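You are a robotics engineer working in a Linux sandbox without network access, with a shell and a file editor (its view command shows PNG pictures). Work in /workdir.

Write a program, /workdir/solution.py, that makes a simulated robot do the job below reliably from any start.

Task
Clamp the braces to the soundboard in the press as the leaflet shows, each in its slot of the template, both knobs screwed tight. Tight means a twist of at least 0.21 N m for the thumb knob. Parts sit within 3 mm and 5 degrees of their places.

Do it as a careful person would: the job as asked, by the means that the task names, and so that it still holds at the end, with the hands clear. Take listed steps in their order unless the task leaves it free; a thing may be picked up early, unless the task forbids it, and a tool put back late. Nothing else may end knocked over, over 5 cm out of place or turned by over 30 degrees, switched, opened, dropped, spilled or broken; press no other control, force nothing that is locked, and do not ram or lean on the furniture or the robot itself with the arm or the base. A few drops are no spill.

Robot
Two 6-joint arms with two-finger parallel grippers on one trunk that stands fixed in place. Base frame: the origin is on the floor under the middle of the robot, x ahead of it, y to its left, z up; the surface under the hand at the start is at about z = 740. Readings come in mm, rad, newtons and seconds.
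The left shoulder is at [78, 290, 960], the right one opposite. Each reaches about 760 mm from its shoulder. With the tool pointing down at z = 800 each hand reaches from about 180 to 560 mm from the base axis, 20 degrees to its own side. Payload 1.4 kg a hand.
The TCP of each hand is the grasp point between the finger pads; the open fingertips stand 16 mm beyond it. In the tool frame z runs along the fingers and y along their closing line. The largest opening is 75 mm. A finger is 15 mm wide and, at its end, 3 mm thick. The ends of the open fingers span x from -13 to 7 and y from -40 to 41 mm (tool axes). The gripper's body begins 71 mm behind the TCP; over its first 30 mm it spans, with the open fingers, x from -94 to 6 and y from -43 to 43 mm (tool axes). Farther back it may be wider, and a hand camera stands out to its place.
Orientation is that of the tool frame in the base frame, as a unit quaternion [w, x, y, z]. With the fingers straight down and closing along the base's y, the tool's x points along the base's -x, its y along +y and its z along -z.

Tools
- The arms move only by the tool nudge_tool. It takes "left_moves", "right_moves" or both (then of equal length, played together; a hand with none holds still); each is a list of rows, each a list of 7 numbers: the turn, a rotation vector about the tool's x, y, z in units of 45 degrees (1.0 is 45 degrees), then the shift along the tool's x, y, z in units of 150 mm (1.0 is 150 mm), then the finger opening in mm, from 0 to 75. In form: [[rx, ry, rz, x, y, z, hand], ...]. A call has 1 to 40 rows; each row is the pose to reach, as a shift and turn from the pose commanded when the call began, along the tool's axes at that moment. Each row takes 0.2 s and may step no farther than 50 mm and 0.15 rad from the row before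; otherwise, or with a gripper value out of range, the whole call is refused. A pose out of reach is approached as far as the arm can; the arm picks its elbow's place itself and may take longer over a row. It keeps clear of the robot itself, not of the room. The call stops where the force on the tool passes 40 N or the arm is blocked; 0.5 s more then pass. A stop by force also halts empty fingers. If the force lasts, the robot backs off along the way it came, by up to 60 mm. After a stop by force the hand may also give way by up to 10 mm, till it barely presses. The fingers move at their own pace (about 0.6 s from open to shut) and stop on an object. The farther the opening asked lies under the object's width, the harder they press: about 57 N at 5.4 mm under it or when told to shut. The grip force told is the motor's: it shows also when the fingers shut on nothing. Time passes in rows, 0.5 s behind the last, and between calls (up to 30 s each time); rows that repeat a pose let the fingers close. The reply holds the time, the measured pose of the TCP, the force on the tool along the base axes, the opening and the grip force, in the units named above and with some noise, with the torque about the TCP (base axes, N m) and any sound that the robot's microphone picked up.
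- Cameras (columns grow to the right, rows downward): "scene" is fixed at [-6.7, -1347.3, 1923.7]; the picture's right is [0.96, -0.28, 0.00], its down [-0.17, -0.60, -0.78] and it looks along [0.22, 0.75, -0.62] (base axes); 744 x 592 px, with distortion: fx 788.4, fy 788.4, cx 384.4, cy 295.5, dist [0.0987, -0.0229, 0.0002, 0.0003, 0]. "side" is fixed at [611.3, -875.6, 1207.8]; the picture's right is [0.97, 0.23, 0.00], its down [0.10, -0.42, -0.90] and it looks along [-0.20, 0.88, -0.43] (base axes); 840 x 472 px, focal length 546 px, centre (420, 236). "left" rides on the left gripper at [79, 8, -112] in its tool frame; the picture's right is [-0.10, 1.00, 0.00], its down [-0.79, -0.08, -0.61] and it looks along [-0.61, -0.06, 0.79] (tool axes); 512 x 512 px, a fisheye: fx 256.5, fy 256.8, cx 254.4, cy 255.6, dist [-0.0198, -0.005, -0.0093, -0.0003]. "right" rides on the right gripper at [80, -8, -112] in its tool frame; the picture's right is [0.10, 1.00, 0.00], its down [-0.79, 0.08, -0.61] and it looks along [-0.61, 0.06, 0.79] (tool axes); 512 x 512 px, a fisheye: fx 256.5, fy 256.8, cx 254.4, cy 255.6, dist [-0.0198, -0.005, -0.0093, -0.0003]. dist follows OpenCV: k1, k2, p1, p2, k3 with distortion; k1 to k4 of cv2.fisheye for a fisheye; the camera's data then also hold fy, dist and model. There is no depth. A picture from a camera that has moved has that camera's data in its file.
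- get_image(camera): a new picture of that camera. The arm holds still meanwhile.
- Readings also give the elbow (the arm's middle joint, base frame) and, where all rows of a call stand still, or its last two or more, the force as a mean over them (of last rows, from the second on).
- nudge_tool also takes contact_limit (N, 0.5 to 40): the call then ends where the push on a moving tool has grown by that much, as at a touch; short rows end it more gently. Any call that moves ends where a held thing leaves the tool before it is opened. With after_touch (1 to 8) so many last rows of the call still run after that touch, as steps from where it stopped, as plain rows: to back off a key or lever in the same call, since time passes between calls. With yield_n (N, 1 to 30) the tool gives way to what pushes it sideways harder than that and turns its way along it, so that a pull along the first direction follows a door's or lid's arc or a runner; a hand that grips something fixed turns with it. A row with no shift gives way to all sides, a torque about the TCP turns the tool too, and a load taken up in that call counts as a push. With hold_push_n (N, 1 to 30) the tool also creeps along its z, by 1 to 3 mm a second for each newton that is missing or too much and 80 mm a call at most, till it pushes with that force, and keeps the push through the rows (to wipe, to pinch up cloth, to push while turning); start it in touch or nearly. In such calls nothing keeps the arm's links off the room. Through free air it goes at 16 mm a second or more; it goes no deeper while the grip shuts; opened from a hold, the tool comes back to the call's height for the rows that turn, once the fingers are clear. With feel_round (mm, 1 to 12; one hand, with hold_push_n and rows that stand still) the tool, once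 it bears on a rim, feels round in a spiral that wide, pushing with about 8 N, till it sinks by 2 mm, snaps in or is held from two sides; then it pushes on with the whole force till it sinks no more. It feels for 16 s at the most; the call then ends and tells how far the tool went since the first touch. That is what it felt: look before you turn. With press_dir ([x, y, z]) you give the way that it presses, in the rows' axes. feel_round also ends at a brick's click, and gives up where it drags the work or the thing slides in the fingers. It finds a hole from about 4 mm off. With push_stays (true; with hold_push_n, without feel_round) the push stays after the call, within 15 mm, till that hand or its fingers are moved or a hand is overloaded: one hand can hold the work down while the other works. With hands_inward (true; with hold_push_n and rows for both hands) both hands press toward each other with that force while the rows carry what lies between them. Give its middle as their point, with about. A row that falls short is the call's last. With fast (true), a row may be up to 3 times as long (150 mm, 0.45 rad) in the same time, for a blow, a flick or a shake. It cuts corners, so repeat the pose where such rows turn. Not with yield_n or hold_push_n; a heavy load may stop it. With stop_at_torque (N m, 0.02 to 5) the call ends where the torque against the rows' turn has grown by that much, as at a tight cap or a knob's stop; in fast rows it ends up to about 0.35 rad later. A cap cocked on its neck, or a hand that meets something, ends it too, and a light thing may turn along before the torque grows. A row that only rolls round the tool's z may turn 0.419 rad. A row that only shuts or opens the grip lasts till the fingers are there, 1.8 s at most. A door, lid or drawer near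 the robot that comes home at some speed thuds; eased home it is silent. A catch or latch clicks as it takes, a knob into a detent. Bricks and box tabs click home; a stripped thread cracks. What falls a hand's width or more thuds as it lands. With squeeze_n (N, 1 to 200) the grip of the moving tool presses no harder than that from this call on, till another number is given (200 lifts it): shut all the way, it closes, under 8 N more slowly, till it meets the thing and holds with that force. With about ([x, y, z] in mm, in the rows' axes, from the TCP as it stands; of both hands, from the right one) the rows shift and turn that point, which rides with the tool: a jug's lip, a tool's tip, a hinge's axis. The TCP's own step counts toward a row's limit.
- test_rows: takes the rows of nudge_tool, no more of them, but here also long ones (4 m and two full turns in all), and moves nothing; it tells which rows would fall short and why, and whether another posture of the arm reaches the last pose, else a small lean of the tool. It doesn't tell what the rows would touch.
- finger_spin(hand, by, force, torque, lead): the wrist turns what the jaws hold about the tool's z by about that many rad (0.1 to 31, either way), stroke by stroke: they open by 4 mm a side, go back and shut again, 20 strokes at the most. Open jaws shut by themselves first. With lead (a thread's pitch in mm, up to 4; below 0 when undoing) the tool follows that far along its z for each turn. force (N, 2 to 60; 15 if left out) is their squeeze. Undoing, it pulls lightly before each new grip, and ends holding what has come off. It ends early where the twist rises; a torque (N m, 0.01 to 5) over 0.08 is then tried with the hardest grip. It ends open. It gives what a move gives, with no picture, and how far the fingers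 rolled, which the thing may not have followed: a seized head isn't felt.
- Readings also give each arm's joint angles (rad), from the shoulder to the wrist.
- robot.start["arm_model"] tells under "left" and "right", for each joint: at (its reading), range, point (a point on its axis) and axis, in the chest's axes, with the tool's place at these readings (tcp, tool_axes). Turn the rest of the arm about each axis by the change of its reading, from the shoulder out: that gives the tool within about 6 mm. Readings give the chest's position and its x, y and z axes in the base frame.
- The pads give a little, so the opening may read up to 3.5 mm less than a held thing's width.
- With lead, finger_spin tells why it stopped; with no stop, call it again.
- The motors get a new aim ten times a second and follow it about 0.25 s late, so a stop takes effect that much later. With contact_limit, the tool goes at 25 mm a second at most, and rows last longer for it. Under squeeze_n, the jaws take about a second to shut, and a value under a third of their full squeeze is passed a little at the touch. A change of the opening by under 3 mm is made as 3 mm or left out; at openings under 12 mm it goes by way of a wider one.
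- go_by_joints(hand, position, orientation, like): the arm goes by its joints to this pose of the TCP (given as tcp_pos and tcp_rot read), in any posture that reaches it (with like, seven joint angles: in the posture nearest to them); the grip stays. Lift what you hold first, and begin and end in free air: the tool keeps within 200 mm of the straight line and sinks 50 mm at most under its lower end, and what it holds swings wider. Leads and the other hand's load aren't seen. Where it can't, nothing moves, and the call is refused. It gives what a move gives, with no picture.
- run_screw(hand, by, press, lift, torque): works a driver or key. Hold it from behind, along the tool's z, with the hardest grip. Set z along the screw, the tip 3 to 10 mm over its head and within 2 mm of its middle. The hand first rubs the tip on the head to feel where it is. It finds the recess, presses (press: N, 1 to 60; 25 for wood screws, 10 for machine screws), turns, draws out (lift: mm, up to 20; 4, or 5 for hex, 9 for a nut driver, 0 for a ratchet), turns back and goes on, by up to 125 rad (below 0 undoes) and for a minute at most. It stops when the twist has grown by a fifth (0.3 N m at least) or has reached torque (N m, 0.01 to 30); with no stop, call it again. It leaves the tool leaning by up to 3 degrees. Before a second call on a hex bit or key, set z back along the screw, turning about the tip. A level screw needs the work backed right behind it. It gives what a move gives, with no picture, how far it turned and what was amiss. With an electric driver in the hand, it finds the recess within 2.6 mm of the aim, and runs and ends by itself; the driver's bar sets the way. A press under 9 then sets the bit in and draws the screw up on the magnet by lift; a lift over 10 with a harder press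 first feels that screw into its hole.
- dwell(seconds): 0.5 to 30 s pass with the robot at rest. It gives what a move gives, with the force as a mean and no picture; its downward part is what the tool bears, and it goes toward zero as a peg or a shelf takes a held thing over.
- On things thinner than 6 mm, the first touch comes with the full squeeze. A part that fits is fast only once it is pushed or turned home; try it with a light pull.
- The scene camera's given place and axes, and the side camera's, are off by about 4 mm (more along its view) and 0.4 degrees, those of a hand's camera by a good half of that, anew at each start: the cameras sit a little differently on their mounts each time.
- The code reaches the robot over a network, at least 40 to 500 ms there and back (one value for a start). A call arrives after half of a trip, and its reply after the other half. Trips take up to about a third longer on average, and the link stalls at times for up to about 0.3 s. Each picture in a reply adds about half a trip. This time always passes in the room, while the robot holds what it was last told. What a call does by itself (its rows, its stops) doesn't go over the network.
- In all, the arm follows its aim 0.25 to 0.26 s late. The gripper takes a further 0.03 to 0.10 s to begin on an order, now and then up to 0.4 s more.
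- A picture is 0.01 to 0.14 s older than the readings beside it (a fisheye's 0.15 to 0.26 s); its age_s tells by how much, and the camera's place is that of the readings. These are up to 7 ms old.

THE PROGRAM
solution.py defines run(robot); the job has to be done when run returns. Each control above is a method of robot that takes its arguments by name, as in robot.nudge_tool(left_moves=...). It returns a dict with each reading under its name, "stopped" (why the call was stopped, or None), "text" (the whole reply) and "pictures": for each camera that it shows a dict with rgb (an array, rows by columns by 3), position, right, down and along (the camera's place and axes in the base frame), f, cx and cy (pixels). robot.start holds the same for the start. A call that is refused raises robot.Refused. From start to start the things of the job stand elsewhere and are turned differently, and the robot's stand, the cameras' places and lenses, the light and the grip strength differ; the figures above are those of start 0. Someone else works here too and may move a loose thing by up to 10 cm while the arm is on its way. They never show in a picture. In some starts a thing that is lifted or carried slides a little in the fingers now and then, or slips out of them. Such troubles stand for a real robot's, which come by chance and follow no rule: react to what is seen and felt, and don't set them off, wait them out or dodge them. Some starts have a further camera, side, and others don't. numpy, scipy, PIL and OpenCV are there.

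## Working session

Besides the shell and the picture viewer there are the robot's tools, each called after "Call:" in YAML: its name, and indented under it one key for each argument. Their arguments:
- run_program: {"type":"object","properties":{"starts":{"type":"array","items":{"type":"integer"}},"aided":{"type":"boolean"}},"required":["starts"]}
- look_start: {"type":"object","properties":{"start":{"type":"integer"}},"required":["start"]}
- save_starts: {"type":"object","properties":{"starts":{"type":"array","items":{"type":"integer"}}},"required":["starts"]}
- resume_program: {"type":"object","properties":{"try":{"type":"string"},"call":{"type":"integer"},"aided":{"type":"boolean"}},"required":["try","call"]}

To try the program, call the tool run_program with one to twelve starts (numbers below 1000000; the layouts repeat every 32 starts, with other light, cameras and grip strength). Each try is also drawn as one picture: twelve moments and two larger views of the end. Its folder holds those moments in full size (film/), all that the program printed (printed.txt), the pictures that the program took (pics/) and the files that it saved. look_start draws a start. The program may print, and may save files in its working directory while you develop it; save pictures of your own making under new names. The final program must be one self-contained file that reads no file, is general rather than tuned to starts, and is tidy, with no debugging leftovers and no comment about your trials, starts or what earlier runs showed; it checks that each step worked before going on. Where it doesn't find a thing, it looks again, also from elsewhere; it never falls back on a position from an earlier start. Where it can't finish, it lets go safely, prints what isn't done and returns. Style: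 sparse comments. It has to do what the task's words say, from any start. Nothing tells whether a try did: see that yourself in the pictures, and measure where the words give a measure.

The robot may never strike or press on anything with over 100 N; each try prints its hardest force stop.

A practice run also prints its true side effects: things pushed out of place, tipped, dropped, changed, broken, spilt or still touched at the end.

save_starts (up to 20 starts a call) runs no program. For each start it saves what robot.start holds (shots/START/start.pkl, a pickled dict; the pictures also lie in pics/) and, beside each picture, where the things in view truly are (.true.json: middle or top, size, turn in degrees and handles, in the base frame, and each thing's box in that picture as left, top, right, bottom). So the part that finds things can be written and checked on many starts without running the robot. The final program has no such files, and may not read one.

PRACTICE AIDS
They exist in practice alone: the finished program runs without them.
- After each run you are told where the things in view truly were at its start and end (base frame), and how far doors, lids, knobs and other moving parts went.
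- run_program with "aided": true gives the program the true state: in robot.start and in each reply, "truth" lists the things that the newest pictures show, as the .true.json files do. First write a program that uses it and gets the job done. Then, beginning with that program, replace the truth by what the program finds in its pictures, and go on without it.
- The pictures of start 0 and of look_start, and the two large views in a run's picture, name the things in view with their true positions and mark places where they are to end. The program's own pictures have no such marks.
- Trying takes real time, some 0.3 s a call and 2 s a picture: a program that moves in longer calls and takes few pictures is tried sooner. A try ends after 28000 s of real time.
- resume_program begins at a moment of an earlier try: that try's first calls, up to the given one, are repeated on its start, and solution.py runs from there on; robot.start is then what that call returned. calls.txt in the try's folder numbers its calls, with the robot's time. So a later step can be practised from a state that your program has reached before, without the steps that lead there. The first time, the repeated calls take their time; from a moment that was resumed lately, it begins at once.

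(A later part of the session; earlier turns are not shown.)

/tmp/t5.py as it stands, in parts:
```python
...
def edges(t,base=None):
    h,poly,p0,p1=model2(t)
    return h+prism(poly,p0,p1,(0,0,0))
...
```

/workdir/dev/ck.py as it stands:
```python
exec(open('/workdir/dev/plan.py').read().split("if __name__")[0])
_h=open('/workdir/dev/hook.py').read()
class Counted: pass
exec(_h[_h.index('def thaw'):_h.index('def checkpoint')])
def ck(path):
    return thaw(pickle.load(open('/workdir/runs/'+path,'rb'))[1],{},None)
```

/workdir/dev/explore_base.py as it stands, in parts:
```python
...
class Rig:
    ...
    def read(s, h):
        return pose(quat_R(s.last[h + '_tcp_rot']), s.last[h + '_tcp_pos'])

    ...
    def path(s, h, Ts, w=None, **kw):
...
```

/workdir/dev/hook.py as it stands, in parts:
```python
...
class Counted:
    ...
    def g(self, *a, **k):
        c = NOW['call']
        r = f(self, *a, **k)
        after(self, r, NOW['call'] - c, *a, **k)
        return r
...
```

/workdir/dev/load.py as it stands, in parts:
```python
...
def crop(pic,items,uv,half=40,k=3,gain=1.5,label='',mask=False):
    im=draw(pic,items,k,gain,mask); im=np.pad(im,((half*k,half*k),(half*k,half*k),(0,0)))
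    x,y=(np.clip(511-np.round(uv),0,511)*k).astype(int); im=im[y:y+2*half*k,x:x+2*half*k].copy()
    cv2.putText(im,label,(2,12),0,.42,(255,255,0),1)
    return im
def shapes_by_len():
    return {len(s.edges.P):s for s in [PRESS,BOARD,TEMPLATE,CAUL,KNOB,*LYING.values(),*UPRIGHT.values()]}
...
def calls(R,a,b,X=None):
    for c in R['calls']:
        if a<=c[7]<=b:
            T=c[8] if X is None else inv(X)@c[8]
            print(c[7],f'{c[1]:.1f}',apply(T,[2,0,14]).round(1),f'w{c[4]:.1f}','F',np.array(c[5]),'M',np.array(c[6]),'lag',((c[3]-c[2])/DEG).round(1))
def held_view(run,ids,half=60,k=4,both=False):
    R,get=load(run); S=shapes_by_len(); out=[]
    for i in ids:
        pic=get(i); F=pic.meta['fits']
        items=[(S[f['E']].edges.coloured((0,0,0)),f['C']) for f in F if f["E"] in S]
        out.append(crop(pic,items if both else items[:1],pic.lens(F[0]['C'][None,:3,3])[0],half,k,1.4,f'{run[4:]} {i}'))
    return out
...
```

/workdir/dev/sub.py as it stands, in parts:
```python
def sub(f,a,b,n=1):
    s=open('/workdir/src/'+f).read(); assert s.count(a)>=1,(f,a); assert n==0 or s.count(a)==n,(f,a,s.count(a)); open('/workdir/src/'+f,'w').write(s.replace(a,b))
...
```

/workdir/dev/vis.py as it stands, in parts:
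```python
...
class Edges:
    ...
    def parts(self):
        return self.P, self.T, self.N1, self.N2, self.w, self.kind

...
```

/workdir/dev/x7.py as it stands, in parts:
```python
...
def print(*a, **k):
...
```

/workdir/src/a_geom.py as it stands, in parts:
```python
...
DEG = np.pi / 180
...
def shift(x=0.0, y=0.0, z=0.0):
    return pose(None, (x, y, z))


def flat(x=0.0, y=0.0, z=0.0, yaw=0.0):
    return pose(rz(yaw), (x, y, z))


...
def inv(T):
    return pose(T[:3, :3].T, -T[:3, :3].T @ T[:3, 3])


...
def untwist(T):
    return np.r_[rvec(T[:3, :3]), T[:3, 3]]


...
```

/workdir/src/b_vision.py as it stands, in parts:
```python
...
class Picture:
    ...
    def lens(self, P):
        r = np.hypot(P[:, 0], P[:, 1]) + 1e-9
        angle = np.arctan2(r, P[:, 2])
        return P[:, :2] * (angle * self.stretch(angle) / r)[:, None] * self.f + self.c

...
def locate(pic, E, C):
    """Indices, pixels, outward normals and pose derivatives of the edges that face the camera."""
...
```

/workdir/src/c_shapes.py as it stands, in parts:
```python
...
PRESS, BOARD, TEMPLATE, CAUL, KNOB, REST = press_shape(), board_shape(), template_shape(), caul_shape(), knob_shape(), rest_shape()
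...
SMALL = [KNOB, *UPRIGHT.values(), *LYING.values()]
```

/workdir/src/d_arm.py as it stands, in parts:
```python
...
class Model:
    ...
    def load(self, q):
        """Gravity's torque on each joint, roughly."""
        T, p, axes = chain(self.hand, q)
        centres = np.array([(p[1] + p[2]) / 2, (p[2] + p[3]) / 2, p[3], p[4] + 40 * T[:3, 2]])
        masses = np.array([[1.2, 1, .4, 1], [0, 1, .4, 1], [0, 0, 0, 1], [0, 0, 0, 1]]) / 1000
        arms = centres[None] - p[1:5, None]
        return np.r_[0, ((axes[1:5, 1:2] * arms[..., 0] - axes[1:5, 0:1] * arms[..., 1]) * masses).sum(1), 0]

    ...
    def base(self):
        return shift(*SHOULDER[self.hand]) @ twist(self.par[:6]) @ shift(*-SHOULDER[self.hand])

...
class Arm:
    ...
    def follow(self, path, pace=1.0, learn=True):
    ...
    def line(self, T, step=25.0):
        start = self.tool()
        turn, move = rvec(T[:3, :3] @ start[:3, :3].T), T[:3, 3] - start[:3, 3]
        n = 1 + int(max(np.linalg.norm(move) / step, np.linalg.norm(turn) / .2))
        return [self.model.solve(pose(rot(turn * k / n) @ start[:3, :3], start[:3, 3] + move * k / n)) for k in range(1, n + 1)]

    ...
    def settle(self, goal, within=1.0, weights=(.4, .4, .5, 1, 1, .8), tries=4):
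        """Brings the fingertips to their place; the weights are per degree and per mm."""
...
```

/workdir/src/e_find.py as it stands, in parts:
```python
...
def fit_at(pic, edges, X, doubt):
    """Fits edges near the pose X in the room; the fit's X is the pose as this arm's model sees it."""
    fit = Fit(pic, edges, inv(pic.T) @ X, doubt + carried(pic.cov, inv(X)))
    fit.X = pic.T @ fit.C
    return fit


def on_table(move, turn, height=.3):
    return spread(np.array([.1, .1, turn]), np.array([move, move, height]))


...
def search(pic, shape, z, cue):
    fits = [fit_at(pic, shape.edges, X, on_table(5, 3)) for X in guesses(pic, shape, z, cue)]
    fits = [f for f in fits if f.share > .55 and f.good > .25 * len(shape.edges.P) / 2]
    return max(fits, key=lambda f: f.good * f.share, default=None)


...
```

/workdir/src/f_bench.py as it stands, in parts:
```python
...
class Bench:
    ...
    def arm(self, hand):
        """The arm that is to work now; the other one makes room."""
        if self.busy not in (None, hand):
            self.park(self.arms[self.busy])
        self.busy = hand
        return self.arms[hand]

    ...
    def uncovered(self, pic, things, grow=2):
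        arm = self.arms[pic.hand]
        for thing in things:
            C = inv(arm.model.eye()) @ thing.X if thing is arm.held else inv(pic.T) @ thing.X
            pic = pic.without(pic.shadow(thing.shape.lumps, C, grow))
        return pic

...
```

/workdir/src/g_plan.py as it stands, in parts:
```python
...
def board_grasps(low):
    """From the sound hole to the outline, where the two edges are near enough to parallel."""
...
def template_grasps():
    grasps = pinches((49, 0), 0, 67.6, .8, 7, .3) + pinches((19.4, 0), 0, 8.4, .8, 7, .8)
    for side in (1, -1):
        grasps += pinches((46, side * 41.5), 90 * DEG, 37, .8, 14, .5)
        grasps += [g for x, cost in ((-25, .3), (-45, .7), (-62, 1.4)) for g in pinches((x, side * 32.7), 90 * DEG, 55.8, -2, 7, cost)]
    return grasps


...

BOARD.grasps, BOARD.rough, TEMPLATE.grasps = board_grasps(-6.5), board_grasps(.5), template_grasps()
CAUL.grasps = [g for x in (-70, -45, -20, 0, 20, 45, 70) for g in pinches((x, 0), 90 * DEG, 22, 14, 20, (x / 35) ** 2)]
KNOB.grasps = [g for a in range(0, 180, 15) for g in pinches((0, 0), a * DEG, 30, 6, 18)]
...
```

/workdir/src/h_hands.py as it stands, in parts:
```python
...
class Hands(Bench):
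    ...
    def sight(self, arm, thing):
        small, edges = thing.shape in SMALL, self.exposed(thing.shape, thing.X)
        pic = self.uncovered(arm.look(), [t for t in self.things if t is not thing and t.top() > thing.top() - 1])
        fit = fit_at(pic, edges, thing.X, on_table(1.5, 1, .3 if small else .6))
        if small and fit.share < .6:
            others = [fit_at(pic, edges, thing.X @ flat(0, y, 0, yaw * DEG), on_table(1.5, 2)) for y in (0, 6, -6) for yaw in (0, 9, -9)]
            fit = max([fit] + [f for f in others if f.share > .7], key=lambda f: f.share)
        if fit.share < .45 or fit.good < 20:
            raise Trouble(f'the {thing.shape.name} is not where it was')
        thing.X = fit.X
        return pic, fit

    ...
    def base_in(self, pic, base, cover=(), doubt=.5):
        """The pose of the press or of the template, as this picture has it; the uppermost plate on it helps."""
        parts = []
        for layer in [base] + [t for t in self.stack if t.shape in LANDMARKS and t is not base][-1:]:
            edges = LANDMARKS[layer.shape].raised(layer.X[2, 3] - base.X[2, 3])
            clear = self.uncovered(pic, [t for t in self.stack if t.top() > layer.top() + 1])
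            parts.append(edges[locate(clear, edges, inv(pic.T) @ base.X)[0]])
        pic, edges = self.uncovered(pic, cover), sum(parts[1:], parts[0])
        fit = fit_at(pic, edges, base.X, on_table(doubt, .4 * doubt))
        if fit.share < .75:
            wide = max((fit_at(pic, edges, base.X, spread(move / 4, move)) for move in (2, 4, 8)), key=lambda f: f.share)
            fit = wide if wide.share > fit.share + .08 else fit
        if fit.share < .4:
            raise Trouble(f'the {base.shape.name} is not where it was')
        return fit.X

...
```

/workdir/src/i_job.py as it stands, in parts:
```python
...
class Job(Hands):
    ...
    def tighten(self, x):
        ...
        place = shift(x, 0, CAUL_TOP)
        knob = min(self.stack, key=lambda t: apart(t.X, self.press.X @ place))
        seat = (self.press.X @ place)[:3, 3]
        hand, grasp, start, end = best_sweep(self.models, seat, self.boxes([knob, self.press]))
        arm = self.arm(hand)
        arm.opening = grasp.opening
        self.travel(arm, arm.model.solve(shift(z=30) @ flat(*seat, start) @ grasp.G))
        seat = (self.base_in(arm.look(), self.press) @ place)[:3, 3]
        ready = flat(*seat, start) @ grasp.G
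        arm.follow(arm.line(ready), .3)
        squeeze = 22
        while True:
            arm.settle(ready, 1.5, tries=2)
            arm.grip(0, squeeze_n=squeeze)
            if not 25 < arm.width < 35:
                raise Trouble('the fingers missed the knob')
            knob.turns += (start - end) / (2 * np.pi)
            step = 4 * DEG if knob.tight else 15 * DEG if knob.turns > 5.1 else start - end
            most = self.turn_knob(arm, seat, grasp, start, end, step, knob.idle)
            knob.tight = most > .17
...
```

```bash
cd /workdir; awk '/done cross brace 1/,/done cross brace 2/' runs/058_start350/log.txt | cut -c1-230; grep -n -B6 -A6 "c474" runs/058_start349/log.txt | cut -c1-200
```

```text
[480s c254 p71] done cross brace 1 real 355
[487s c258 p72] scan [ 564. -442.] ['fan 16@684,-357 0.89', 'cros16@749,-484 0.82']
[505s c268 p74] took @702,-468 lean 0 cross brace right tilt 52 [36.    0.    7.84] span 9.0 width 8.1 calls 10
[517s c274 p74] put [   0.      0.      2.79  420.   -216.    740.  ]
[530s c283 p76] took @420,-215 lean 0 cross brace right tilt 30 [ 0.    0.   12.73] span 9.0 width 7.8 calls 9
[536s c287 p77]    keys [0.95 0.19 5.98 0.98 0.71 3.57] shares [0.26, 0.36, 0.35, 0.3, 0.98]
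[539s c289 p78]    keys [-0.37  2.1   3.51 -0.33  3.    1.02] shares [0.38, 0.44, 0.37, 0.35, 0.98]
[541s c290 p78]    sound [-0.03  0.04  1.17]
[543s c292 p79]    mend 1 [ 0.68  0.06  0.06  0.   -0.19  0.1 ]
[543s c293 p80]    keys [-1.68 -0.98 12.21 -1.64 -0.32  9.59] shares [0.33, 0.29, 0.41, 0.22, 0.97]
[560s c298 p80]    rub False [-0.2  0.7  5.7]: [-0.5 -2.4  8.1] [-6.6 -3.8  7.8] [ 4.1 -2.7  8.3] [-6.9 -0.8  7.1]
[564s c301 p81]    mend 1 [ 0.74 -0.09 -0.01  0.2   0.    0.  ]
[566s c303 p82]    mend 1 [-0.17  0.01  0.14  0.09  0.    0.  ]
[566s c304 p83]    keys [-0.64 -0.81  9.69 -0.64 -1.02 10.16] shares [0.31, 0.27, 0.39, 0.22, 0.96]
[583s c309 p83]    rub False [ 0.1 -0.4  6.7]: [-0.  -2.9  8.4] [-7.8 -4.   7.6] [ 3.  -3.4  8.1] [-7.4 -0.6  7.1]
[589s c313 p84]    keys [ 0.59 -0.83  5.9   0.62  0.27  3.82] shares [0.34, 0.32, 0.3, 0.22, 0.98]
[591s c315 p85]    keys [ 0.71 -0.2   2.67  0.75  1.04  0.24] shares [0.29, 0.39, 0.32, 0.25, 0.98]
[593s c316 p85]    sound [-0.01  0.01  0.28]
[596s c319 p86]    mend 2 [-0.14  0.22  0.41  0.1  -0.17  0.05]
[602s c324 p87]    mend 4 [ 0.22  0.21  0.45  0.   -0.1   0.03]
[604s c326 p88]    mend 1 [ 0.35  0.07  0.42  0.   -0.12  0.04]
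[604s c327 p89]    keys [-1.22 -1.89 11.42 -1.19 -1.72  9.27] shares [0.25, 0.35, 0.35, 0.22, 0.97]
[621s c332 p89]    rub False [-0.2 -0.7  5. ]: [-1.5 -4.2  7.7] [-4.2 -4.8  7.5] [ 4.7 -3.   7.3] [-7.8 -2.4  6.8]
[625s c335 p90]    mend 1 [ 0.14  0.    0.25 -0.05  0.    0.  ]
[625s c336 p91]    keys [-1.44  0.15 11.68 -1.44 -0.11 12.43] shares [0.29, 0.3, 0.39, 0.22, 0.97]
[643s c341 p91]    rub False [-0.2  1.1  6.2]: [ 0.4 -2.   7.3] [-6.5 -2.7  6.8] [ 4.3 -2.   7.2] [-7.2  0.3  6.1]
[646s c344 p92]    keys [0.86 0.8  5.27 0.88 0.95 3.42] shares [0.25, 0.27, 0.38, 0.42, 0.98]
[648s c346 p93]    keys [1.44 1.15 2.42 1.47 1.38 0.21] shares [0.27, 0.37, 0.33, 0.52, 0.98]
[651s c347 p93]    sound [-0.    0.01  0.25]
[653s c349 p94]    mend 1 [ 0.02 -0.12 -0.14  0.   -0.07  0.04]
[653s c350 p95]    keys [-1.11 -2.22 11.26 -1.09 -1.95  9.57] shares [0.27, 0.28, 0.33, 0.37, 0.98]
[670s c355 p95]    rub False [ 0.1 -0.6  5. ]: [-0.4 -4.6  7.3] [-7.1 -4.9  6.9] [ 4.9 -3.8  7. ] [-8.4 -3.7  7. ]
[676s c359 p96]    mend 2 [-0.08  0.38  0.21 -0.23  0.    0.  ]
[676s c360 p97]    keys [-1.82  0.42 12.65 -1.81  0.7  13.66] shares [0.31, 0.27, 0.35, 0.37, 0.97]
[693s c365 p97]    rub False [-1.   1.8  6.2]: [-0.8 -1.5  7.4] [-7.9 -1.7  6.8] [ 4.3 -0.4  7.2] [-7.6  0.7  5.9]
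[695s c366 p97] ## Trouble: the cross brace does not go in
[712s c375 p97] put [  -0.     -0.     -2.79  484.   -216.    740.  ]
[715s c377 p98] press [530.94 -15.12] 89.3 [0.91] []
[719s c380 p99] scan [ 410. -232.] ['cros16@474,-219 0.82']
[719s c380 p99] again cross brace [  -0.     -0.     -2.79  484.   -216.    740.  ] []
[722s c383 p100] scan [ 440. -227.] ['cros16@475,-219 0.89']
[737s c392 p102] took @471,-220 lean 0 cross brace right tilt 30 [ 0.    0.   12.73] span 9.0 width 7.7 calls 9
[745s c396 p103]    keys [-0.3   0.45  4.84 -0.28  1.19  3.33] shares [0.82, 0.69, 0.4, 0.38, 0.98]
[747s c398 p104]    keys [-0.39  2.34  1.74 -0.37  3.47 -0.05] shares [0.75, 0.59, 0.43, 0.52, 0.98]
[749s c399 p104]    sound [ 0.   -0.   -0.06]
[754s c403 p105]    mend 3 [ 0.1  -0.36 -0.41  0.   -0.06  0.  ]
[757s c406 p106]    mend 2 [-0.2  -0.03 -0.44 -0.01 -0.07  0.01]
[757s c407 p107]    keys [-1.13 -1.75 12.87 -1.1  -0.81 10.97] shares [0.72, 0.66, 0.48, 0.39, 0.98]
[759s c408 p107]    rub True [ 0.7 -0.4  4. ]: [ 0.7 -0.4  4. ]
[767s c410 p107]    rub True [ 0.7 -0.4  4. ]: [ 0.5 -1.6  0.6] [-1.1  0.2  0.2]
[767s c411 p108]    keys [-0.74  0.08  0.28 -0.74 -0.63  0.7 ] shares [0.54, 0.53, 0.43, 0.33, 0.96]
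[775s c417 p109] proud cross brace 0.0 [0.9, 0.95] []
[775s c417 p109] done cross brace 2 real 581
130-[901s c454 p124]    keys [ 0.19 -0.12 -4.34  0.19 -0.23 -4.62] shares [0.77, 0.78, 0.78, 0.73, 0.45, 0.55, 0.56, 0.49, 0.41, 0.43, 0.42, 0.38, 0.35, 0.38, 0.37, 0.32, 0.68, 0.6, 0.93]
131-[904s c456 p125]    keys [-0.05  0.31 18.56 -0.05 -0.07 18.8 ] shares [0.92, 0.92, 0.92, 0.83, 0.92]
132-[914s c461 p126] proud caul 0.7 [0.76, 0.86, 0.85, 0.85, 0.89] []
133-[914s c461 p126] done the caul real 614
134-[917s c463 p127] scan [305. 129.] []
135-[922s c465 p128] scan [346. 457.] ['knob17@378,470 0.85', 'knob17@410,583 0.77']
136:[938s c474 p129] ## Trouble: the left arm was stopped: stopped in row 12 (left hand): the held thing left the tool; the commanded pose is now the measured one
137-[948s c479 p130] press [533.16  97.51] 91.1 [0.82] []
138-[952s c481 p131] scan [335. 449.] ['knob17@402,432 0.49']
139-[952s c481 p131] again knob [  0.    -0.01   1.14 380.31 470.87 797.86] []
140-[956s c483 p132] scan [305. 128.] []
141-[962s c486 p133] scan [368. 553.] ['knob17@410,584 0.83']
142-[978s c495 p135] took @407,583 lean 0 knob left tilt 20 [0.   0.   9.59] span 30 width 29.9 calls 9
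```

```bash
cd /workdir; cat > dev/t350.py <<'E'
exec(open('/workdir/dev/st.py').read())
R,get=load('058_start350')
for i in (75,76,77,101,102,103):
    print(i,[(f['E'],f['good'],round(f['share'],2)) for f in R['pics'][i]['fits']])
ims=held_view('058_start350',(75,76,77,101,102,103),half=70,k=3)
cv2.imwrite('v1.png',np.vstack([np.hstack(ims[:3]),np.hstack(ims[3:])])[...,::-1])
calls(R,274,284)
E
python dev/t350.py
```

```text
75 [(206, 56, 0.74)]
76 [(206, 20, 0.35), (206, 22, 0.36), (206, 25, 0.4), (206, 36, 0.55)]
77 [(206, 15, 0.26), (206, 21, 0.36), (206, 22, 0.35), (206, 19, 0.3), (607, 556, 0.98)]
101 [(206, 77, 1.0)]
102 [(206, 52, 0.87), (206, 50, 0.82), (206, 34, 0.52), (206, 34, 0.52)]
103 [(206, 49, 0.82), (206, 43, 0.69), (206, 26, 0.4), (206, 25, 0.38), (614, 563, 0.98)]
274 516.6 [ 395.6 -201.9  793.9] w19.1 F [-0.3 -0.5 -0.2] M [ 0.02 -0.02 -0.01] lag [  0.1  11.3   0.8 -11.3   0.2   0.3]
275 518.9 [ 421.  -217.1  811.7] w48.1 F [ 0.  -0.2 -1.1] M [-0.02 -0.03  0.03] lag [ 13.8  -2.1  25.1 -38.3  21.2   4.2]
277 521.3 [ 421.6 -215.3  763. ] w23.1 F [-0.4 -0.4  0.2] M [ 0.01  0.03 -0.02] lag [ 0.  -8.4 -2.7 10.5  0.2 -0.3]
278 522.8 [ 423.3 -216.2  765.9] w23.1 F [-0.3  0.8  0.1] M [ 0.    0.02 -0.01] lag [ 0.  -0.   0.1 -0.4 -0.1 -0.1]
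279 524.8 [ 423.  -214.9  752.9] w23.1 F [ 0.5 -0.2 -0.2] M [0.02 0.01 0.04] lag [ 0.  -2.4 -1.   3.3  0.4  0.2]
280 526.2 [ 423.6 -216.1  753.1] w23.1 F [ 0.2 -0.7  0.7] M [-0.01  0.   -0.04] lag [ 0.1 -0.3 -0.2  0.1 -0.1 -0.5]
281 527.3 [ 423.7 -216.4  753.1] w7.9 F [ 0.7  0.  -0.2] M [-0.05  0.02  0.05] lag [ 0.1 -0.1 -0.2  0.1  0.1  0.1]
282 530.1 [ 424.6 -216.5  809.3] w7.8 F [-0.1 -0.9 -0.6] M [-0.01  0.02 -0.01] lag [  0.2   9.1   3.2 -12.    0.2   0.2]
284 533.4 [527.7  -3.2 790.2] w7.8 F [-3.2 -2.3 -0.8] M [ 0.02 -0.03 -0.01] lag [-17.9 -37.5  59.2 -21.2   0.9   2.4]
```

View /workdir/v1.png

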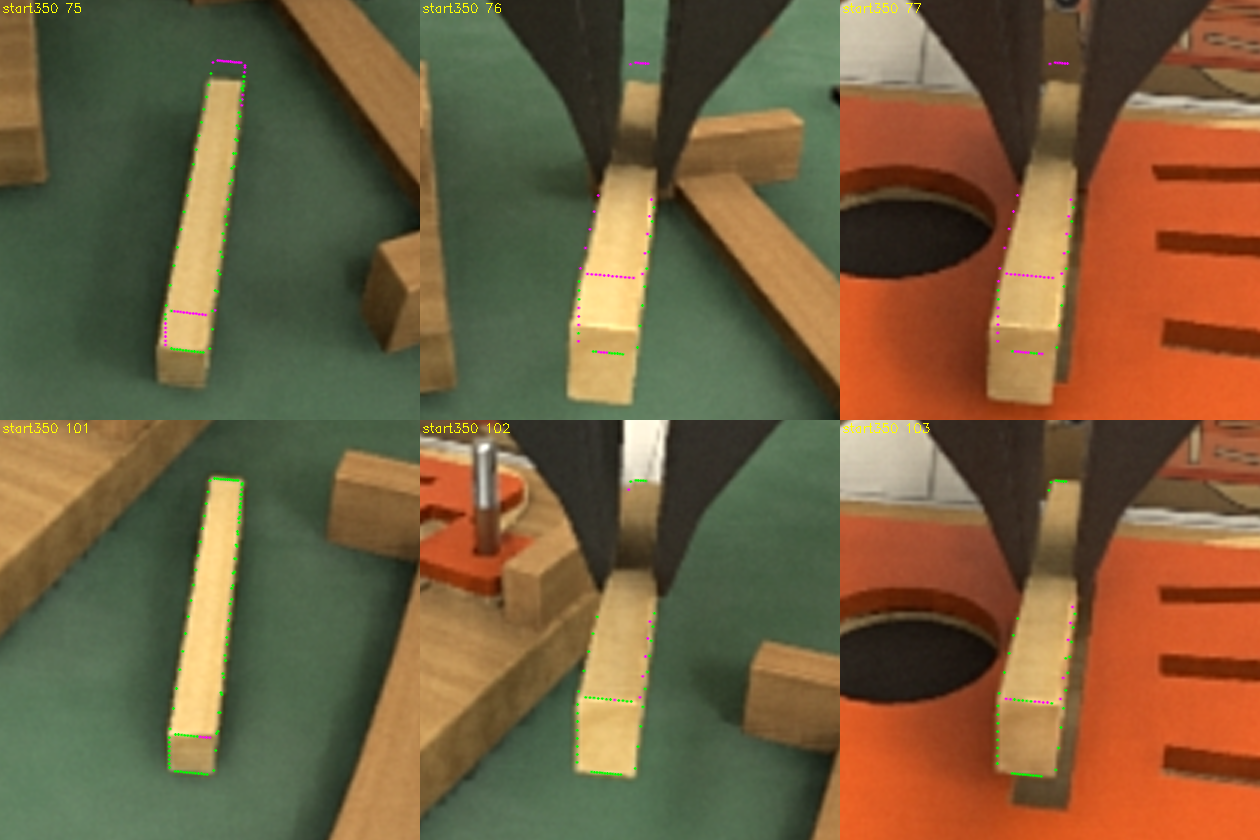

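```bash
cd /workdir; cat > dev/tsight.py <<'E'
exec(open('/workdir/dev/st.py').read())
S=shapes_by_len(); out=[]; shares=[]
for d in sorted(glob.glob('/workdir/runs/05[2678]_start*')):
    run=d.split('/')[-1]
    if not os.path.exists(d+'/rec.pkl'): continue
    R,get=load(run)
    for l in open(d+'/log.txt'):
        m=re.search(r'c(\d+) p(\d+)\] took \S+ lean \d+ (cross|fan|tail|knob)',l)
        if not m: continue
        p=int(m[2])-1; F=R['pics'][p]['fits']
        F=[f for f in F if f['E'] in S and S[f['E']] in SMALL]
        if not F: continue
        f=F[0]; shares.append(f['share'])
        if f['share']>=.85: continue
        cands=[s for s in SMALL if len(s.edges.P)==f['E'] and s.name.startswith(m[3])]
        shape=min(cands,key=lambda s:abs(s.edges.P[:,2].max()-f['top']))
        pic=get(p); X=pic.T@f['guess']
        fit=fit_at(pic,shape.edges,X,on_table(1.5,1,.3))
        others=[fit_at(pic,shape.edges,X@flat(x,y,0,yaw*DEG),on_table(1.5,2)) for x in (0,10,-10) for y in (0,6,-6) for yaw in (0,9,-9)]
        best=max(others,key=lambda f:f.share)
        dd=untwist(inv(fit.X)@best.X)
        print(run,p,shape.name,shape.top,round(f['share'],2),round(fit.share,2),fit.good,'->',round(best.share,2),best.good,dd[3:].round(1),round(dd[2]/DEG,1))
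        if best.share>max(.7,fit.share+.1) and np.linalg.norm(dd[3:])>1:
            out+=[crop(pic,[(shape.edges,g.C)],pic.lens(fit.C[None,:3,3])[0],60,2,1.4,f'{run[4:]} {p}') for g in (fit,best)]
print(np.percentile(shares,[1,5,10,25,50]),len(shares))
out+= [np.zeros_like(out[0])]*(-len(out)%6)
cv2.imwrite('v1.png',np.vstack([np.hstack(out[i:i+6]) for i in range(0,len(out),6)])[...,::-1])
E
python dev/tsight.py
```

```text
052_start271 103 tail block 16 0.81 0.81 68 -> 0.9 76 [ 0.1 -1.3 -1. ] -1.0
052_start272 102 tail block 16 0.78 0.78 83 -> 0.79 84 [ 0.4 -0.   0.3] 0.0
052_start272 136 knob 17 0.84 0.84 75 -> 0.84 75 [-0.  0. -0.] 0.1
052_start277 81 fan brace 16 0.77 0.77 58 -> 0.77 58 [-0. -0.  0.] -0.0
052_start277 135 knob 17 0.84 0.84 75 -> 0.84 75 [-0.  0. -0.] -0.0
052_start278 102 tail block 16 0.68 0.68 57 -> 0.68 57 [-0.  0. -0.] -0.2
052_start279 100 tail block 16 0.78 0.78 76 -> 0.85 90 [0.4 0.  0.4] -0.2
052_start282 111 tail block 16 0.63 0.63 62 -> 0.69 73 [-0.2 -0.4 -0.4] -2.6
052_start284 132 knob 17 0.79 0.79 70 -> 0.81 72 [ 0.1 -0.1  0.1] -9.0
052_start285 89 fan brace 16 0.77 0.77 58 -> 0.77 58 [ 0.   0.5 -0.4] 0.0
052_start285 108 tail block 16 0.77 0.77 75 -> 0.76 74 [0. 0. 0.] -0.1
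052_start287 69 cross brace 16 0.83 0.83 86 -> 0.83 86 [-0.4 -0.  -0.3] -0.0
052_start287 89 fan brace 16 0.85 0.85 72 -> 0.86 73 [-2.1 -0.  -1.9] 0.2
056_start289 79 fan brace 16 0.76 0.76 57 -> 0.76 57 [-0.  0.  0.] 0.1
056_start292 133 tail block 16 0.79 0.79 84 -> 0.91 96 [-0.2  0.1  0.3] -5.6
056_start293 73 fan brace 16 0.79 0.79 59 -> 0.79 59 [-0. -0.  0.] 0.1
056_start293 96 fan brace 7 0.76 0.76 71 -> 0.76 71 [-0. -0.  0.] -0.0
056_start299 65 cross brace 16 0.84 0.84 87 -> 0.85 88 [-0.  0. -0.] -0.2
056_start299 76 fan brace 16 0.72 0.72 54 -> 0.73 55 [-0.   0.8 -0.5] 0.4
056_start300 101 tail block 16 0.72 0.72 71 -> 0.77 75 [ 0. -0.  0.] 0.1
056_start301 78 fan brace 16 0.71 0.71 53 -> 0.71 53 [-0. -0.  0.] 0.1
056_start301 114 tail block 16 0.77 0.77 82 -> 0.77 82 [-0. -0. -0.] -0.2
056_start305 120 tail block 16 0.71 0.71 70 -> 0.68 67 [ 0.4 -0.2  0.4] 0.6
056_start306 100 fan brace 16 0.8 0.8 60 -> 0.81 61 [-0.   0.5 -0.4] 0.4
056_start312 72 fan brace 16 0.69 0.69 52 -> 0.69 52 [-0.  0.  0.] -0.0
056_start312 98 fan brace 7 0.77 0.77 82 -> 0.8 85 [ 0.1 -0.  -0.2] -0.0
056_start312 101 fan brace 7 0.75 0.75 70 -> 0.78 83 [-0.1  0.1  0.1] -0.1
056_start313 110 tail block 16 0.8 0.8 78 -> 0.8 85 [-0.1 -0.1 -0.1] -0.9
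057_start296 70 fan brace 16 0.77 0.77 58 -> 0.77 58 [ 0.  0. -0.] -0.1
057_start296 80 fan brace 16 0.76 0.76 65 -> 0.8 68 [-0.6 -0.1 -0.6] -0.0
057_start296 82 fan brace 16 0.84 0.84 63 -> 0.84 63 [-0. -0.  0.] 0.1
057_start296 91 fan brace 16 0.81 0.81 69 -> 0.86 73 [-0.1  0.1  0. ] 0.2
057_start296 102 tail block 16 0.69 0.69 73 -> 0.97 95 [ 0.5 -1.1  0.6] 4.7
057_start296 135 knob 17 0.34 0.34 30 -> 0.82 73 [-0.8  3.1  1.1] -9.1
057_start308 97 fan brace 7 0.76 0.76 71 -> 0.76 71 [-0.  0.  0.] -0.1
057_start308 133 knob 17 0.8 0.8 71 -> 0.81 72 [ 0.1  1.1 -1.3] 9.1
057_start320 56 cross brace 16 0.8 0.8 82 -> 0.8 82 [ 0. -0.  0.] 0.0
057_start320 80 fan brace 16 0.8 0.8 60 -> 0.8 60 [-0.  0.  0.] 0.1
057_start322 104 tail block 16 0.73 0.73 61 -> 0.73 61 [-0.1  0.3 -0.5] 0.2
057_start323 83 fan brace 16 0.76 0.76 57 -> 0.77 58 [ 0.1 -0.6  0.5] -0.2
057_start323 112 tail block 16 0.58 0.58 57 -> 0.61 60 [0.2 0.3 0.2] 0.5
057_start323 143 knob 17 0.84 0.84 75 -> 0.85 76 [-0.2 -0.1 -0.4] 9.1
057_start326 76 fan brace 16 0.81 0.81 61 -> 0.81 61 [-0. -0.  0.] 0.1
057_start327 96 fan brace 16 0.79 0.79 67 -> 0.79 67 [-0.  -0.1 -0. ] -0.0
057_start327 111 tail block 16 0.83 0.83 88 -> 0.84 82 [0.8 0.  0.6] 0.4
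057_start327 113 tail block 16 0.77 0.77 82 -> 0.76 81 [0.  0.  0.1] 0.1
057_start334 106 tail block 16 0.8 0.8 78 -> 0.84 82 [ 0.4 -0.   0.3] 0.2
057_start335 122 knob 17 0.82 0.82 73 -> 0.88 78 [-0.2 -0.2 -0.6] 9.1
057_start336 104 tail block 16 0.81 0.81 79 -> 0.86 91 [-0.2 -0.1 -0.2] -1.0
057_start336 106 tail block 16 0.35 0.35 34 -> 0.96 102 [-8.7  0.2  2.1] -1.1
058_start341 78 fan brace 16 0.79 0.79 59 -> 0.79 59 [ 0.  0. -0.] 0.0
058_start342 54 cross brace 16 0.76 0.77 66 -> 0.78 67 [-0.  -0.1  0. ] -0.1
058_start342 103 tail block 16 0.61 0.61 51 -> 0.6 50 [-0. -0. -0.] -0.3
058_start345 122 knob 17 0.82 0.82 73 -> 0.83 74 [ 0.1  1.6 -1.3] -0.0
058_start346 83 fan brace 16 0.79 0.79 67 -> 0.81 69 [ 0.  -0.   0.1] -0.0
058_start346 115 tail block 16 0.7 0.7 74 -> 0.7 74 [ 0.1 -0.   0.1] -0.0
058_start349 92 fan brace 16 0.8 0.8 60 -> 0.8 60 [-0.  0. -0.] 0.1
058_start349 101 fan brace 16 0.81 0.81 61 -> 0.81 61 [0. 0. 0.] -0.0
058_start349 111 tail block 16 0.8 0.8 78 -> 0.8 78 [0. 0. 0.] -0.1
058_start350 73 cross brace 16 0.71 0.71 61 -> 0.97 83 [ 8.6 -0.   2.6] -0.1
058_start350 75 cross brace 16 0.74 0.99 102 -> 1.0 103 [-0.1  0.  -0.2] 0.0
058_start350 177 knob 17 0.71 0.71 63 -> 0.72 64 [-0.2  0.  -0.2] 0.3
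058_start351 66 cross brace 16 0.69 0.69 71 -> 0.72 74 [-0.1  0.1 -0.2] -0.2
058_start351 98 fan brace 16 0.8 0.8 68 -> 0.81 69 [ 0.4 -0.1  0.4] -0.0
058_start351 135 knob 17 0.81 0.81 72 -> 0.87 77 [ 3.4 -0.4  2.4] 8.6
058_start364 105 tail block 16 0.77 0.77 75 -> 0.79 77 [0.1 0.  0.2] 0.1
058_start364 140 knob 17 0.82 0.82 73 -> 0.84 75 [-0.6  0.2 -0.4] 0.3
[0.66 0.76 0.8  0.9  0.97] 450
```

View /workdir/v1.png

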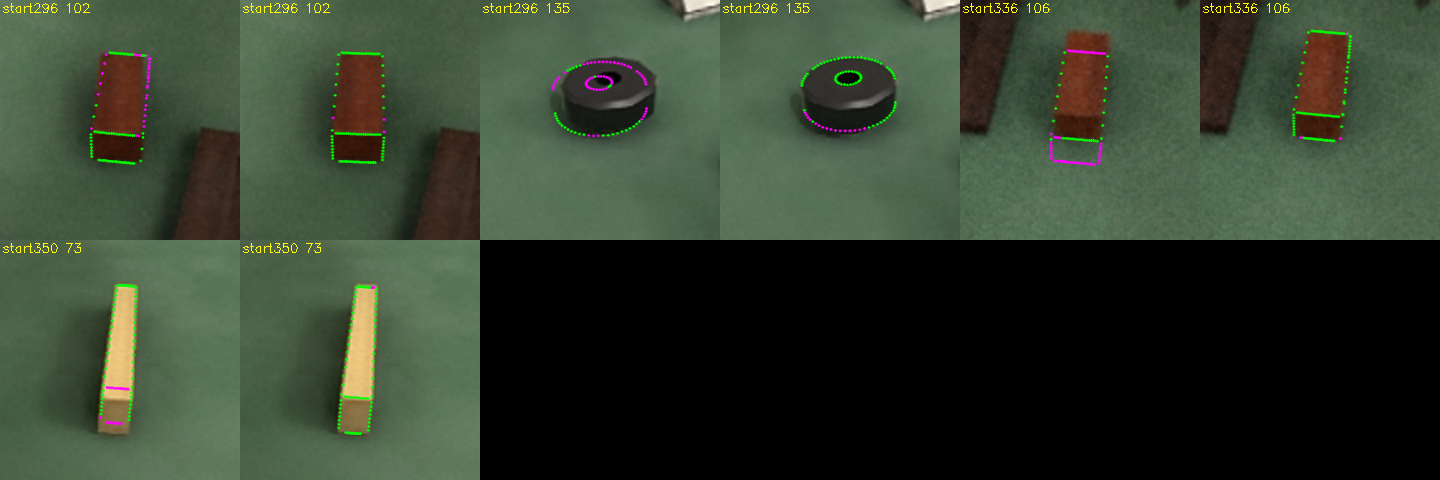

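```bash
cd /workdir; cp -r src old/src_ctx17a; cat dev/sub.py; python - <<'E'
exec(open('dev/sub.py').read())
sub('h_hands.py',"""        if small and fit.share < .6:
            others = [fit_at(pic, edges, thing.X @ flat(0, y, 0, yaw * DEG), on_table(1.5, 2)) for y in (0, 6, -6) for yaw in (0, 9, -9)]
            fit = max([fit] + [f for f in others if f.share > .7], key=lambda f: f.share)
""","""        if small and fit.share < .85:
            nearby = itertools.product((0, 10, -10), (0, 6, -6), (0, 9, -9))
            others = [fit_at(pic, edges, thing.X @ flat(x, y, 0, yaw * DEG), on_table(1.5, 2)) for x, y, yaw in nearby]
            fit = max([fit] + [f for f in others if f.share > max(.7, fit.share + .1)], key=lambda f: f.share)
""")
sub('h_hands.py',"""        pic, edges = self.uncovered(pic, cover), sum(parts[1:], parts[0])
        fit = fit_at(pic, edges, base.X, on_table(doubt, .4 * doubt))
""","""        pic, edges = self.uncovered(pic, cover), sum(parts[1:], parts[0])
        if cover and len(locate(pic, edges, inv(pic.T) @ base.X)[0]) < 12:  # hidden by what the hand holds
            return base.X
        fit = fit_at(pic, edges, base.X, on_table(doubt, .4 * doubt))
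""")
sub('i_job.py',"""        ready = flat(*seat, start) @ grasp.G
        arm.follow(arm.line(ready), .3)
""","""        ready = flat(*seat, start) @ grasp.G
        arm.settle(shift(z=26) @ ready, 2, (.4, .4, .5, 1, 1, .3), 2)
        arm.follow(arm.line(ready), .3)
""")
sub('g_plan.py',"""BOARD.grasps, BOARD.rough, TEMPLATE.grasps = board_grasps(-6.5), board_grasps(.5), template_grasps()
""","""BOARD.rough, TEMPLATE.grasps = board_grasps(.5), template_grasps()
for board_grasp in board_grasps(-6.5):
    hides_press = board_grasp.span < 35 and board_grasp.G[0, 2] > .2  # by the waist, with the camera low over the wide end
    (BOARD.rough if hides_press else BOARD.grasps).append(board_grasp)
""")
E
./mk.sh x7; cat dev/plan.py | head -80
```

```text
def sub(f,a,b,n=1):
    s=open('/workdir/src/'+f).read(); assert s.count(a)>=1,(f,a); assert n==0 or s.count(a)==n,(f,a,s.count(a)); open('/workdir/src/'+f,'w').write(s.replace(a,b))
def swap(f,name,new):
    import re
    s=open('/workdir/src/'+f).read()
    m=re.search(r'^( *)(def|class) '+name+r'\b.*\n(?:(?:\1 +.*)?\n)*',s,re.M); assert m,name
    old=m.group(0); tail=old[len(old.rstrip('\n')):]
    open('/workdir/src/'+f,'w').write(s[:m.start()]+(new.strip('\n')+tail if new.strip() else '')+s[m.end():])
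2370 solution.py
exec(open('/workdir/dev/lay.py').read())
import sys
def bench(s):
    L=layout(s); b=object.__new__(Job); b.models=[Model('left'),Model('right')]
    b.press=Thing(PRESS,L['press']); b.stack=[]; b.mat=np.zeros((len(MAP_Y),len(MAP_X)),bool)
    b.plates={BOARD:Thing(BOARD,L['board']),TEMPLATE:Thing(TEMPLATE,L['template']),CAUL:Thing(CAUL,L['caul'])}
    b.rests={k:Thing(REST,levelled(b.plates[k].X,TABLE)) for k in (BOARD,TEMPLATE)}
    b.things=[b.press,*b.plates.values(),*b.rests.values()]
    return b,L
def tell(m):
    if not m: return 'NONE'
    g=m.grasp; p=apply(g.G,[2,0,14])
    return f'{m.cost:.1f}{m.hand[0].upper()}({p[0]:.0f},{p[1]:.0f})t{g.tilt}'
def plan(b,thing,targets,rise):
    out=[]
    for stops in range(4):
        boxes=b.boxes([thing])
        move=direct=best_move(b.models,thing.shape.grasps,thing.X,targets,boxes,rise,1.0)
        if not direct or direct.cost>3+2*stops:
            spots=b.spots(thing)
            detour=spots and best_detour(b.models,thing.shape,thing.X,spots,targets,boxes,rise)
            if detour and (not direct or detour.cost+1+2*stops<direct.cost): move=detour
        out.append(tell(move))
        if not move: break
        thing.X=move.to
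        if move is direct: break
    return '>'.join(out)
if __name__=='__main__':
  for s in [int(a) for a in sys.argv[1:]] or range(32):
    b,L=bench(s); row=[]
    for shape,z in ((BOARD,0),(TEMPLATE,2),(CAUL,18)):
        T=[b.press.X@shift(z=z)]+[b.press.X@shift(z=z)@HALF_TURN]*(shape is CAUL)
        row.append(plan(b,b.plates[shape],T,STUD_TOP+8-z)); b.plates[shape].X=T[0]
    print(s,int(b.press.X[0,3]),' | '.join(row))
```

```bash
cd /workdir; head -20 dev/lay.py; time python dev/plan.py
```

```text
exec(open('/workdir/dev/load.py').read())
def layout(s):
    L={}
    for t in truth(s): L.setdefault(t['name'],{})[tuple(t['centre'])]=t
    L={k:list(v.values()) for k,v in L.items()}
    P={4:(585,40),7:(485,-60),8:(585,-10),9:(535,40),16:(535,-10),13:(585,-10)}
    p=L['press base'][0]['centre'][:2] if 'press base' in L else P[s%32]
    out={'press':flat(*p,764,90*DEG)}
    for k,n in (('spruce soundboard','board'),('orange template','template')):
        t=L[k][0]; out[n]=flat(*t['centre'][:2],764,(t['yaw']+180)*DEG)
    t=L['clear caul'][0]; out['caul']=flat(*t['centre'][:2],740,t['yaw']*DEG)
    out['small']=[(k,flat(*t['centre'][:2],t['foot_top_z'][0],t['yaw']*DEG),t['tilt']) for k in ('cross brace','fan brace','tail block','thumb knob') for t in L[k]]
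    t=L['brace holder'][0]; out['holder']=flat(*t['centre'][:2],740,(t['yaw']+90)*DEG)
    return out
0 485 1.1L(36,-37)t5 | 1.4R(-25,33)t30 | 0.6L(0,0)t15
1 585 1.8L(36,37)t15>1.6L(92,17)t35 | 2.7R(-25,33)t45 | 9.5R(45,0)t50
2 485 2.8L(36,-37)t5 | 1.1R(-25,33)t25 | 0.9L(0,0)t25
3 535 2.6L(39,37)t25>2.1L(92,17)t40 | 0.9R(-25,33)t15 | 1.2R(0,0)t-10
4 585 1.8L(36,37)t30>1.3L(85,33)t30 | 3.3R(-45,33)t50 | 7.8L(-20,0)t50
5 535 1.2L(36,-37)t25>0.8L(85,33)t20 | 1.7R(-25,33)t35 | 1.9L(0,0)t40
6 535 0.7L(36,-37)t10>0.6L(85,33)t15 | 1.7R(-25,33)t35 | 1.9L(0,0)t40
7 485 0.8L(36,37)t5>0.7L(85,33)t15 | 0.6R(-25,33)t10 | 0.7R(0,0)t20
8 585 1.9L(36,37)t15>1.6L(92,17)t35 | 2.7R(-25,33)t45 | 9.5R(45,0)t50
9 535 0.8L(36,-37)t15>0.6L(85,33)t15 | 1.7R(-25,33)t35 | 1.9L(0,0)t40
10 485 1.1L(36,-37)t5 | 1.4R(-25,33)t30 | 0.6L(0,0)t15
11 635 2.7L(36,37)t30>2.1L(89,25)t45 | 3.5R(-25,33)t40>2.5L(49,0)t50 | NONE
12 485 0.8L(36,37)t5>0.7L(85,33)t15 | 0.6R(-25,33)t10 | 0.7R(0,0)t20
13 585 1.9L(36,37)t15>1.6L(92,17)t35 | 2.7R(-25,33)t45 | 9.5R(45,0)t50
14 535 0.7L(36,37)t10>0.6L(85,33)t15 | 1.7R(-25,33)t35 | 1.9L(0,0)t40
15 485 0.5L(36,37)t5>0.4L(85,33)t10 | 1.1R(-25,33)t5 | 1.1R(0,0)t30
16 535 1.3L(36,-37)t20>0.9L(85,33)t25 | 1.4R(-25,33)t30 | 2.1R(0,0)t45
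17 585 1.9L(36,-37)t15>1.6L(92,17)t35 | 2.7R(-25,33)t45 | 9.5R(45,0)t50
18 585 2.4L(36,-37)t35>1.6L(85,33)t40 | 3.3R(-45,33)t50 | 7.8L(-20,0)t50
19 535 1.6L(36,37)t5>1.4L(92,17)t30 | 1.1R(-25,33)t20 | 1.7R(0,0)t35
20 485 0.5L(36,37)t5>0.4L(85,33)t10 | 0.9R(-25,33)t15 | 1.1R(0,0)t30
21 485 0.5L(36,37)t5>0.4L(85,33)t10 | 0.8R(-25,33)t15 | 1.1R(0,0)t30
22 535 0.8L(36,-37)t15>0.6L(85,33)t15 | 1.7R(-25,33)t35 | 1.9L(0,0)t40
23 485 2.8L(36,-37)t5 | 1.1R(-25,33)t25 | 0.9L(0,0)t25
24 535 1.6L(36,37)t10>1.4L(92,17)t30 | 1.1R(-25,33)t20 | 1.7R(0,0)t35
25 535 1.9L(36,37)t5>1.8L(89,-25)t35 | 0.9R(-25,33)t15 | 1.3R(0,0)t-10
26 485 1.3L(36,37)t5>1.2L(85,-33)t30 | 0.5R(-25,33)t5 | 0.5R(0,0)t15
27 485 2.9L(36,-37)t5 | 1.1R(-25,33)t25 | 0.9L(0,0)t25
28 485 0.8L(36,37)t10>0.7L(85,33)t15 | 0.6R(-25,33)t10 | 0.7R(0,0)t20
29 535 0.6L(36,-37)t5>0.4L(85,33)t15 | 2.2R(-25,33)t45 | 1.5L(0,0)t-10
30 535 1.0L(36,37)t5>0.9L(85,33)t20 | 1.4R(-25,33)t30 | 2.1R(0,0)t45
31 535 0.6L(36,-37)t10>0.4L(85,33)t15 | 2.2R(-25,33)t45 | 1.5L(0,0)t-10
real	0m40.214s
user	0m40.327s
sys	0m0.036s
```

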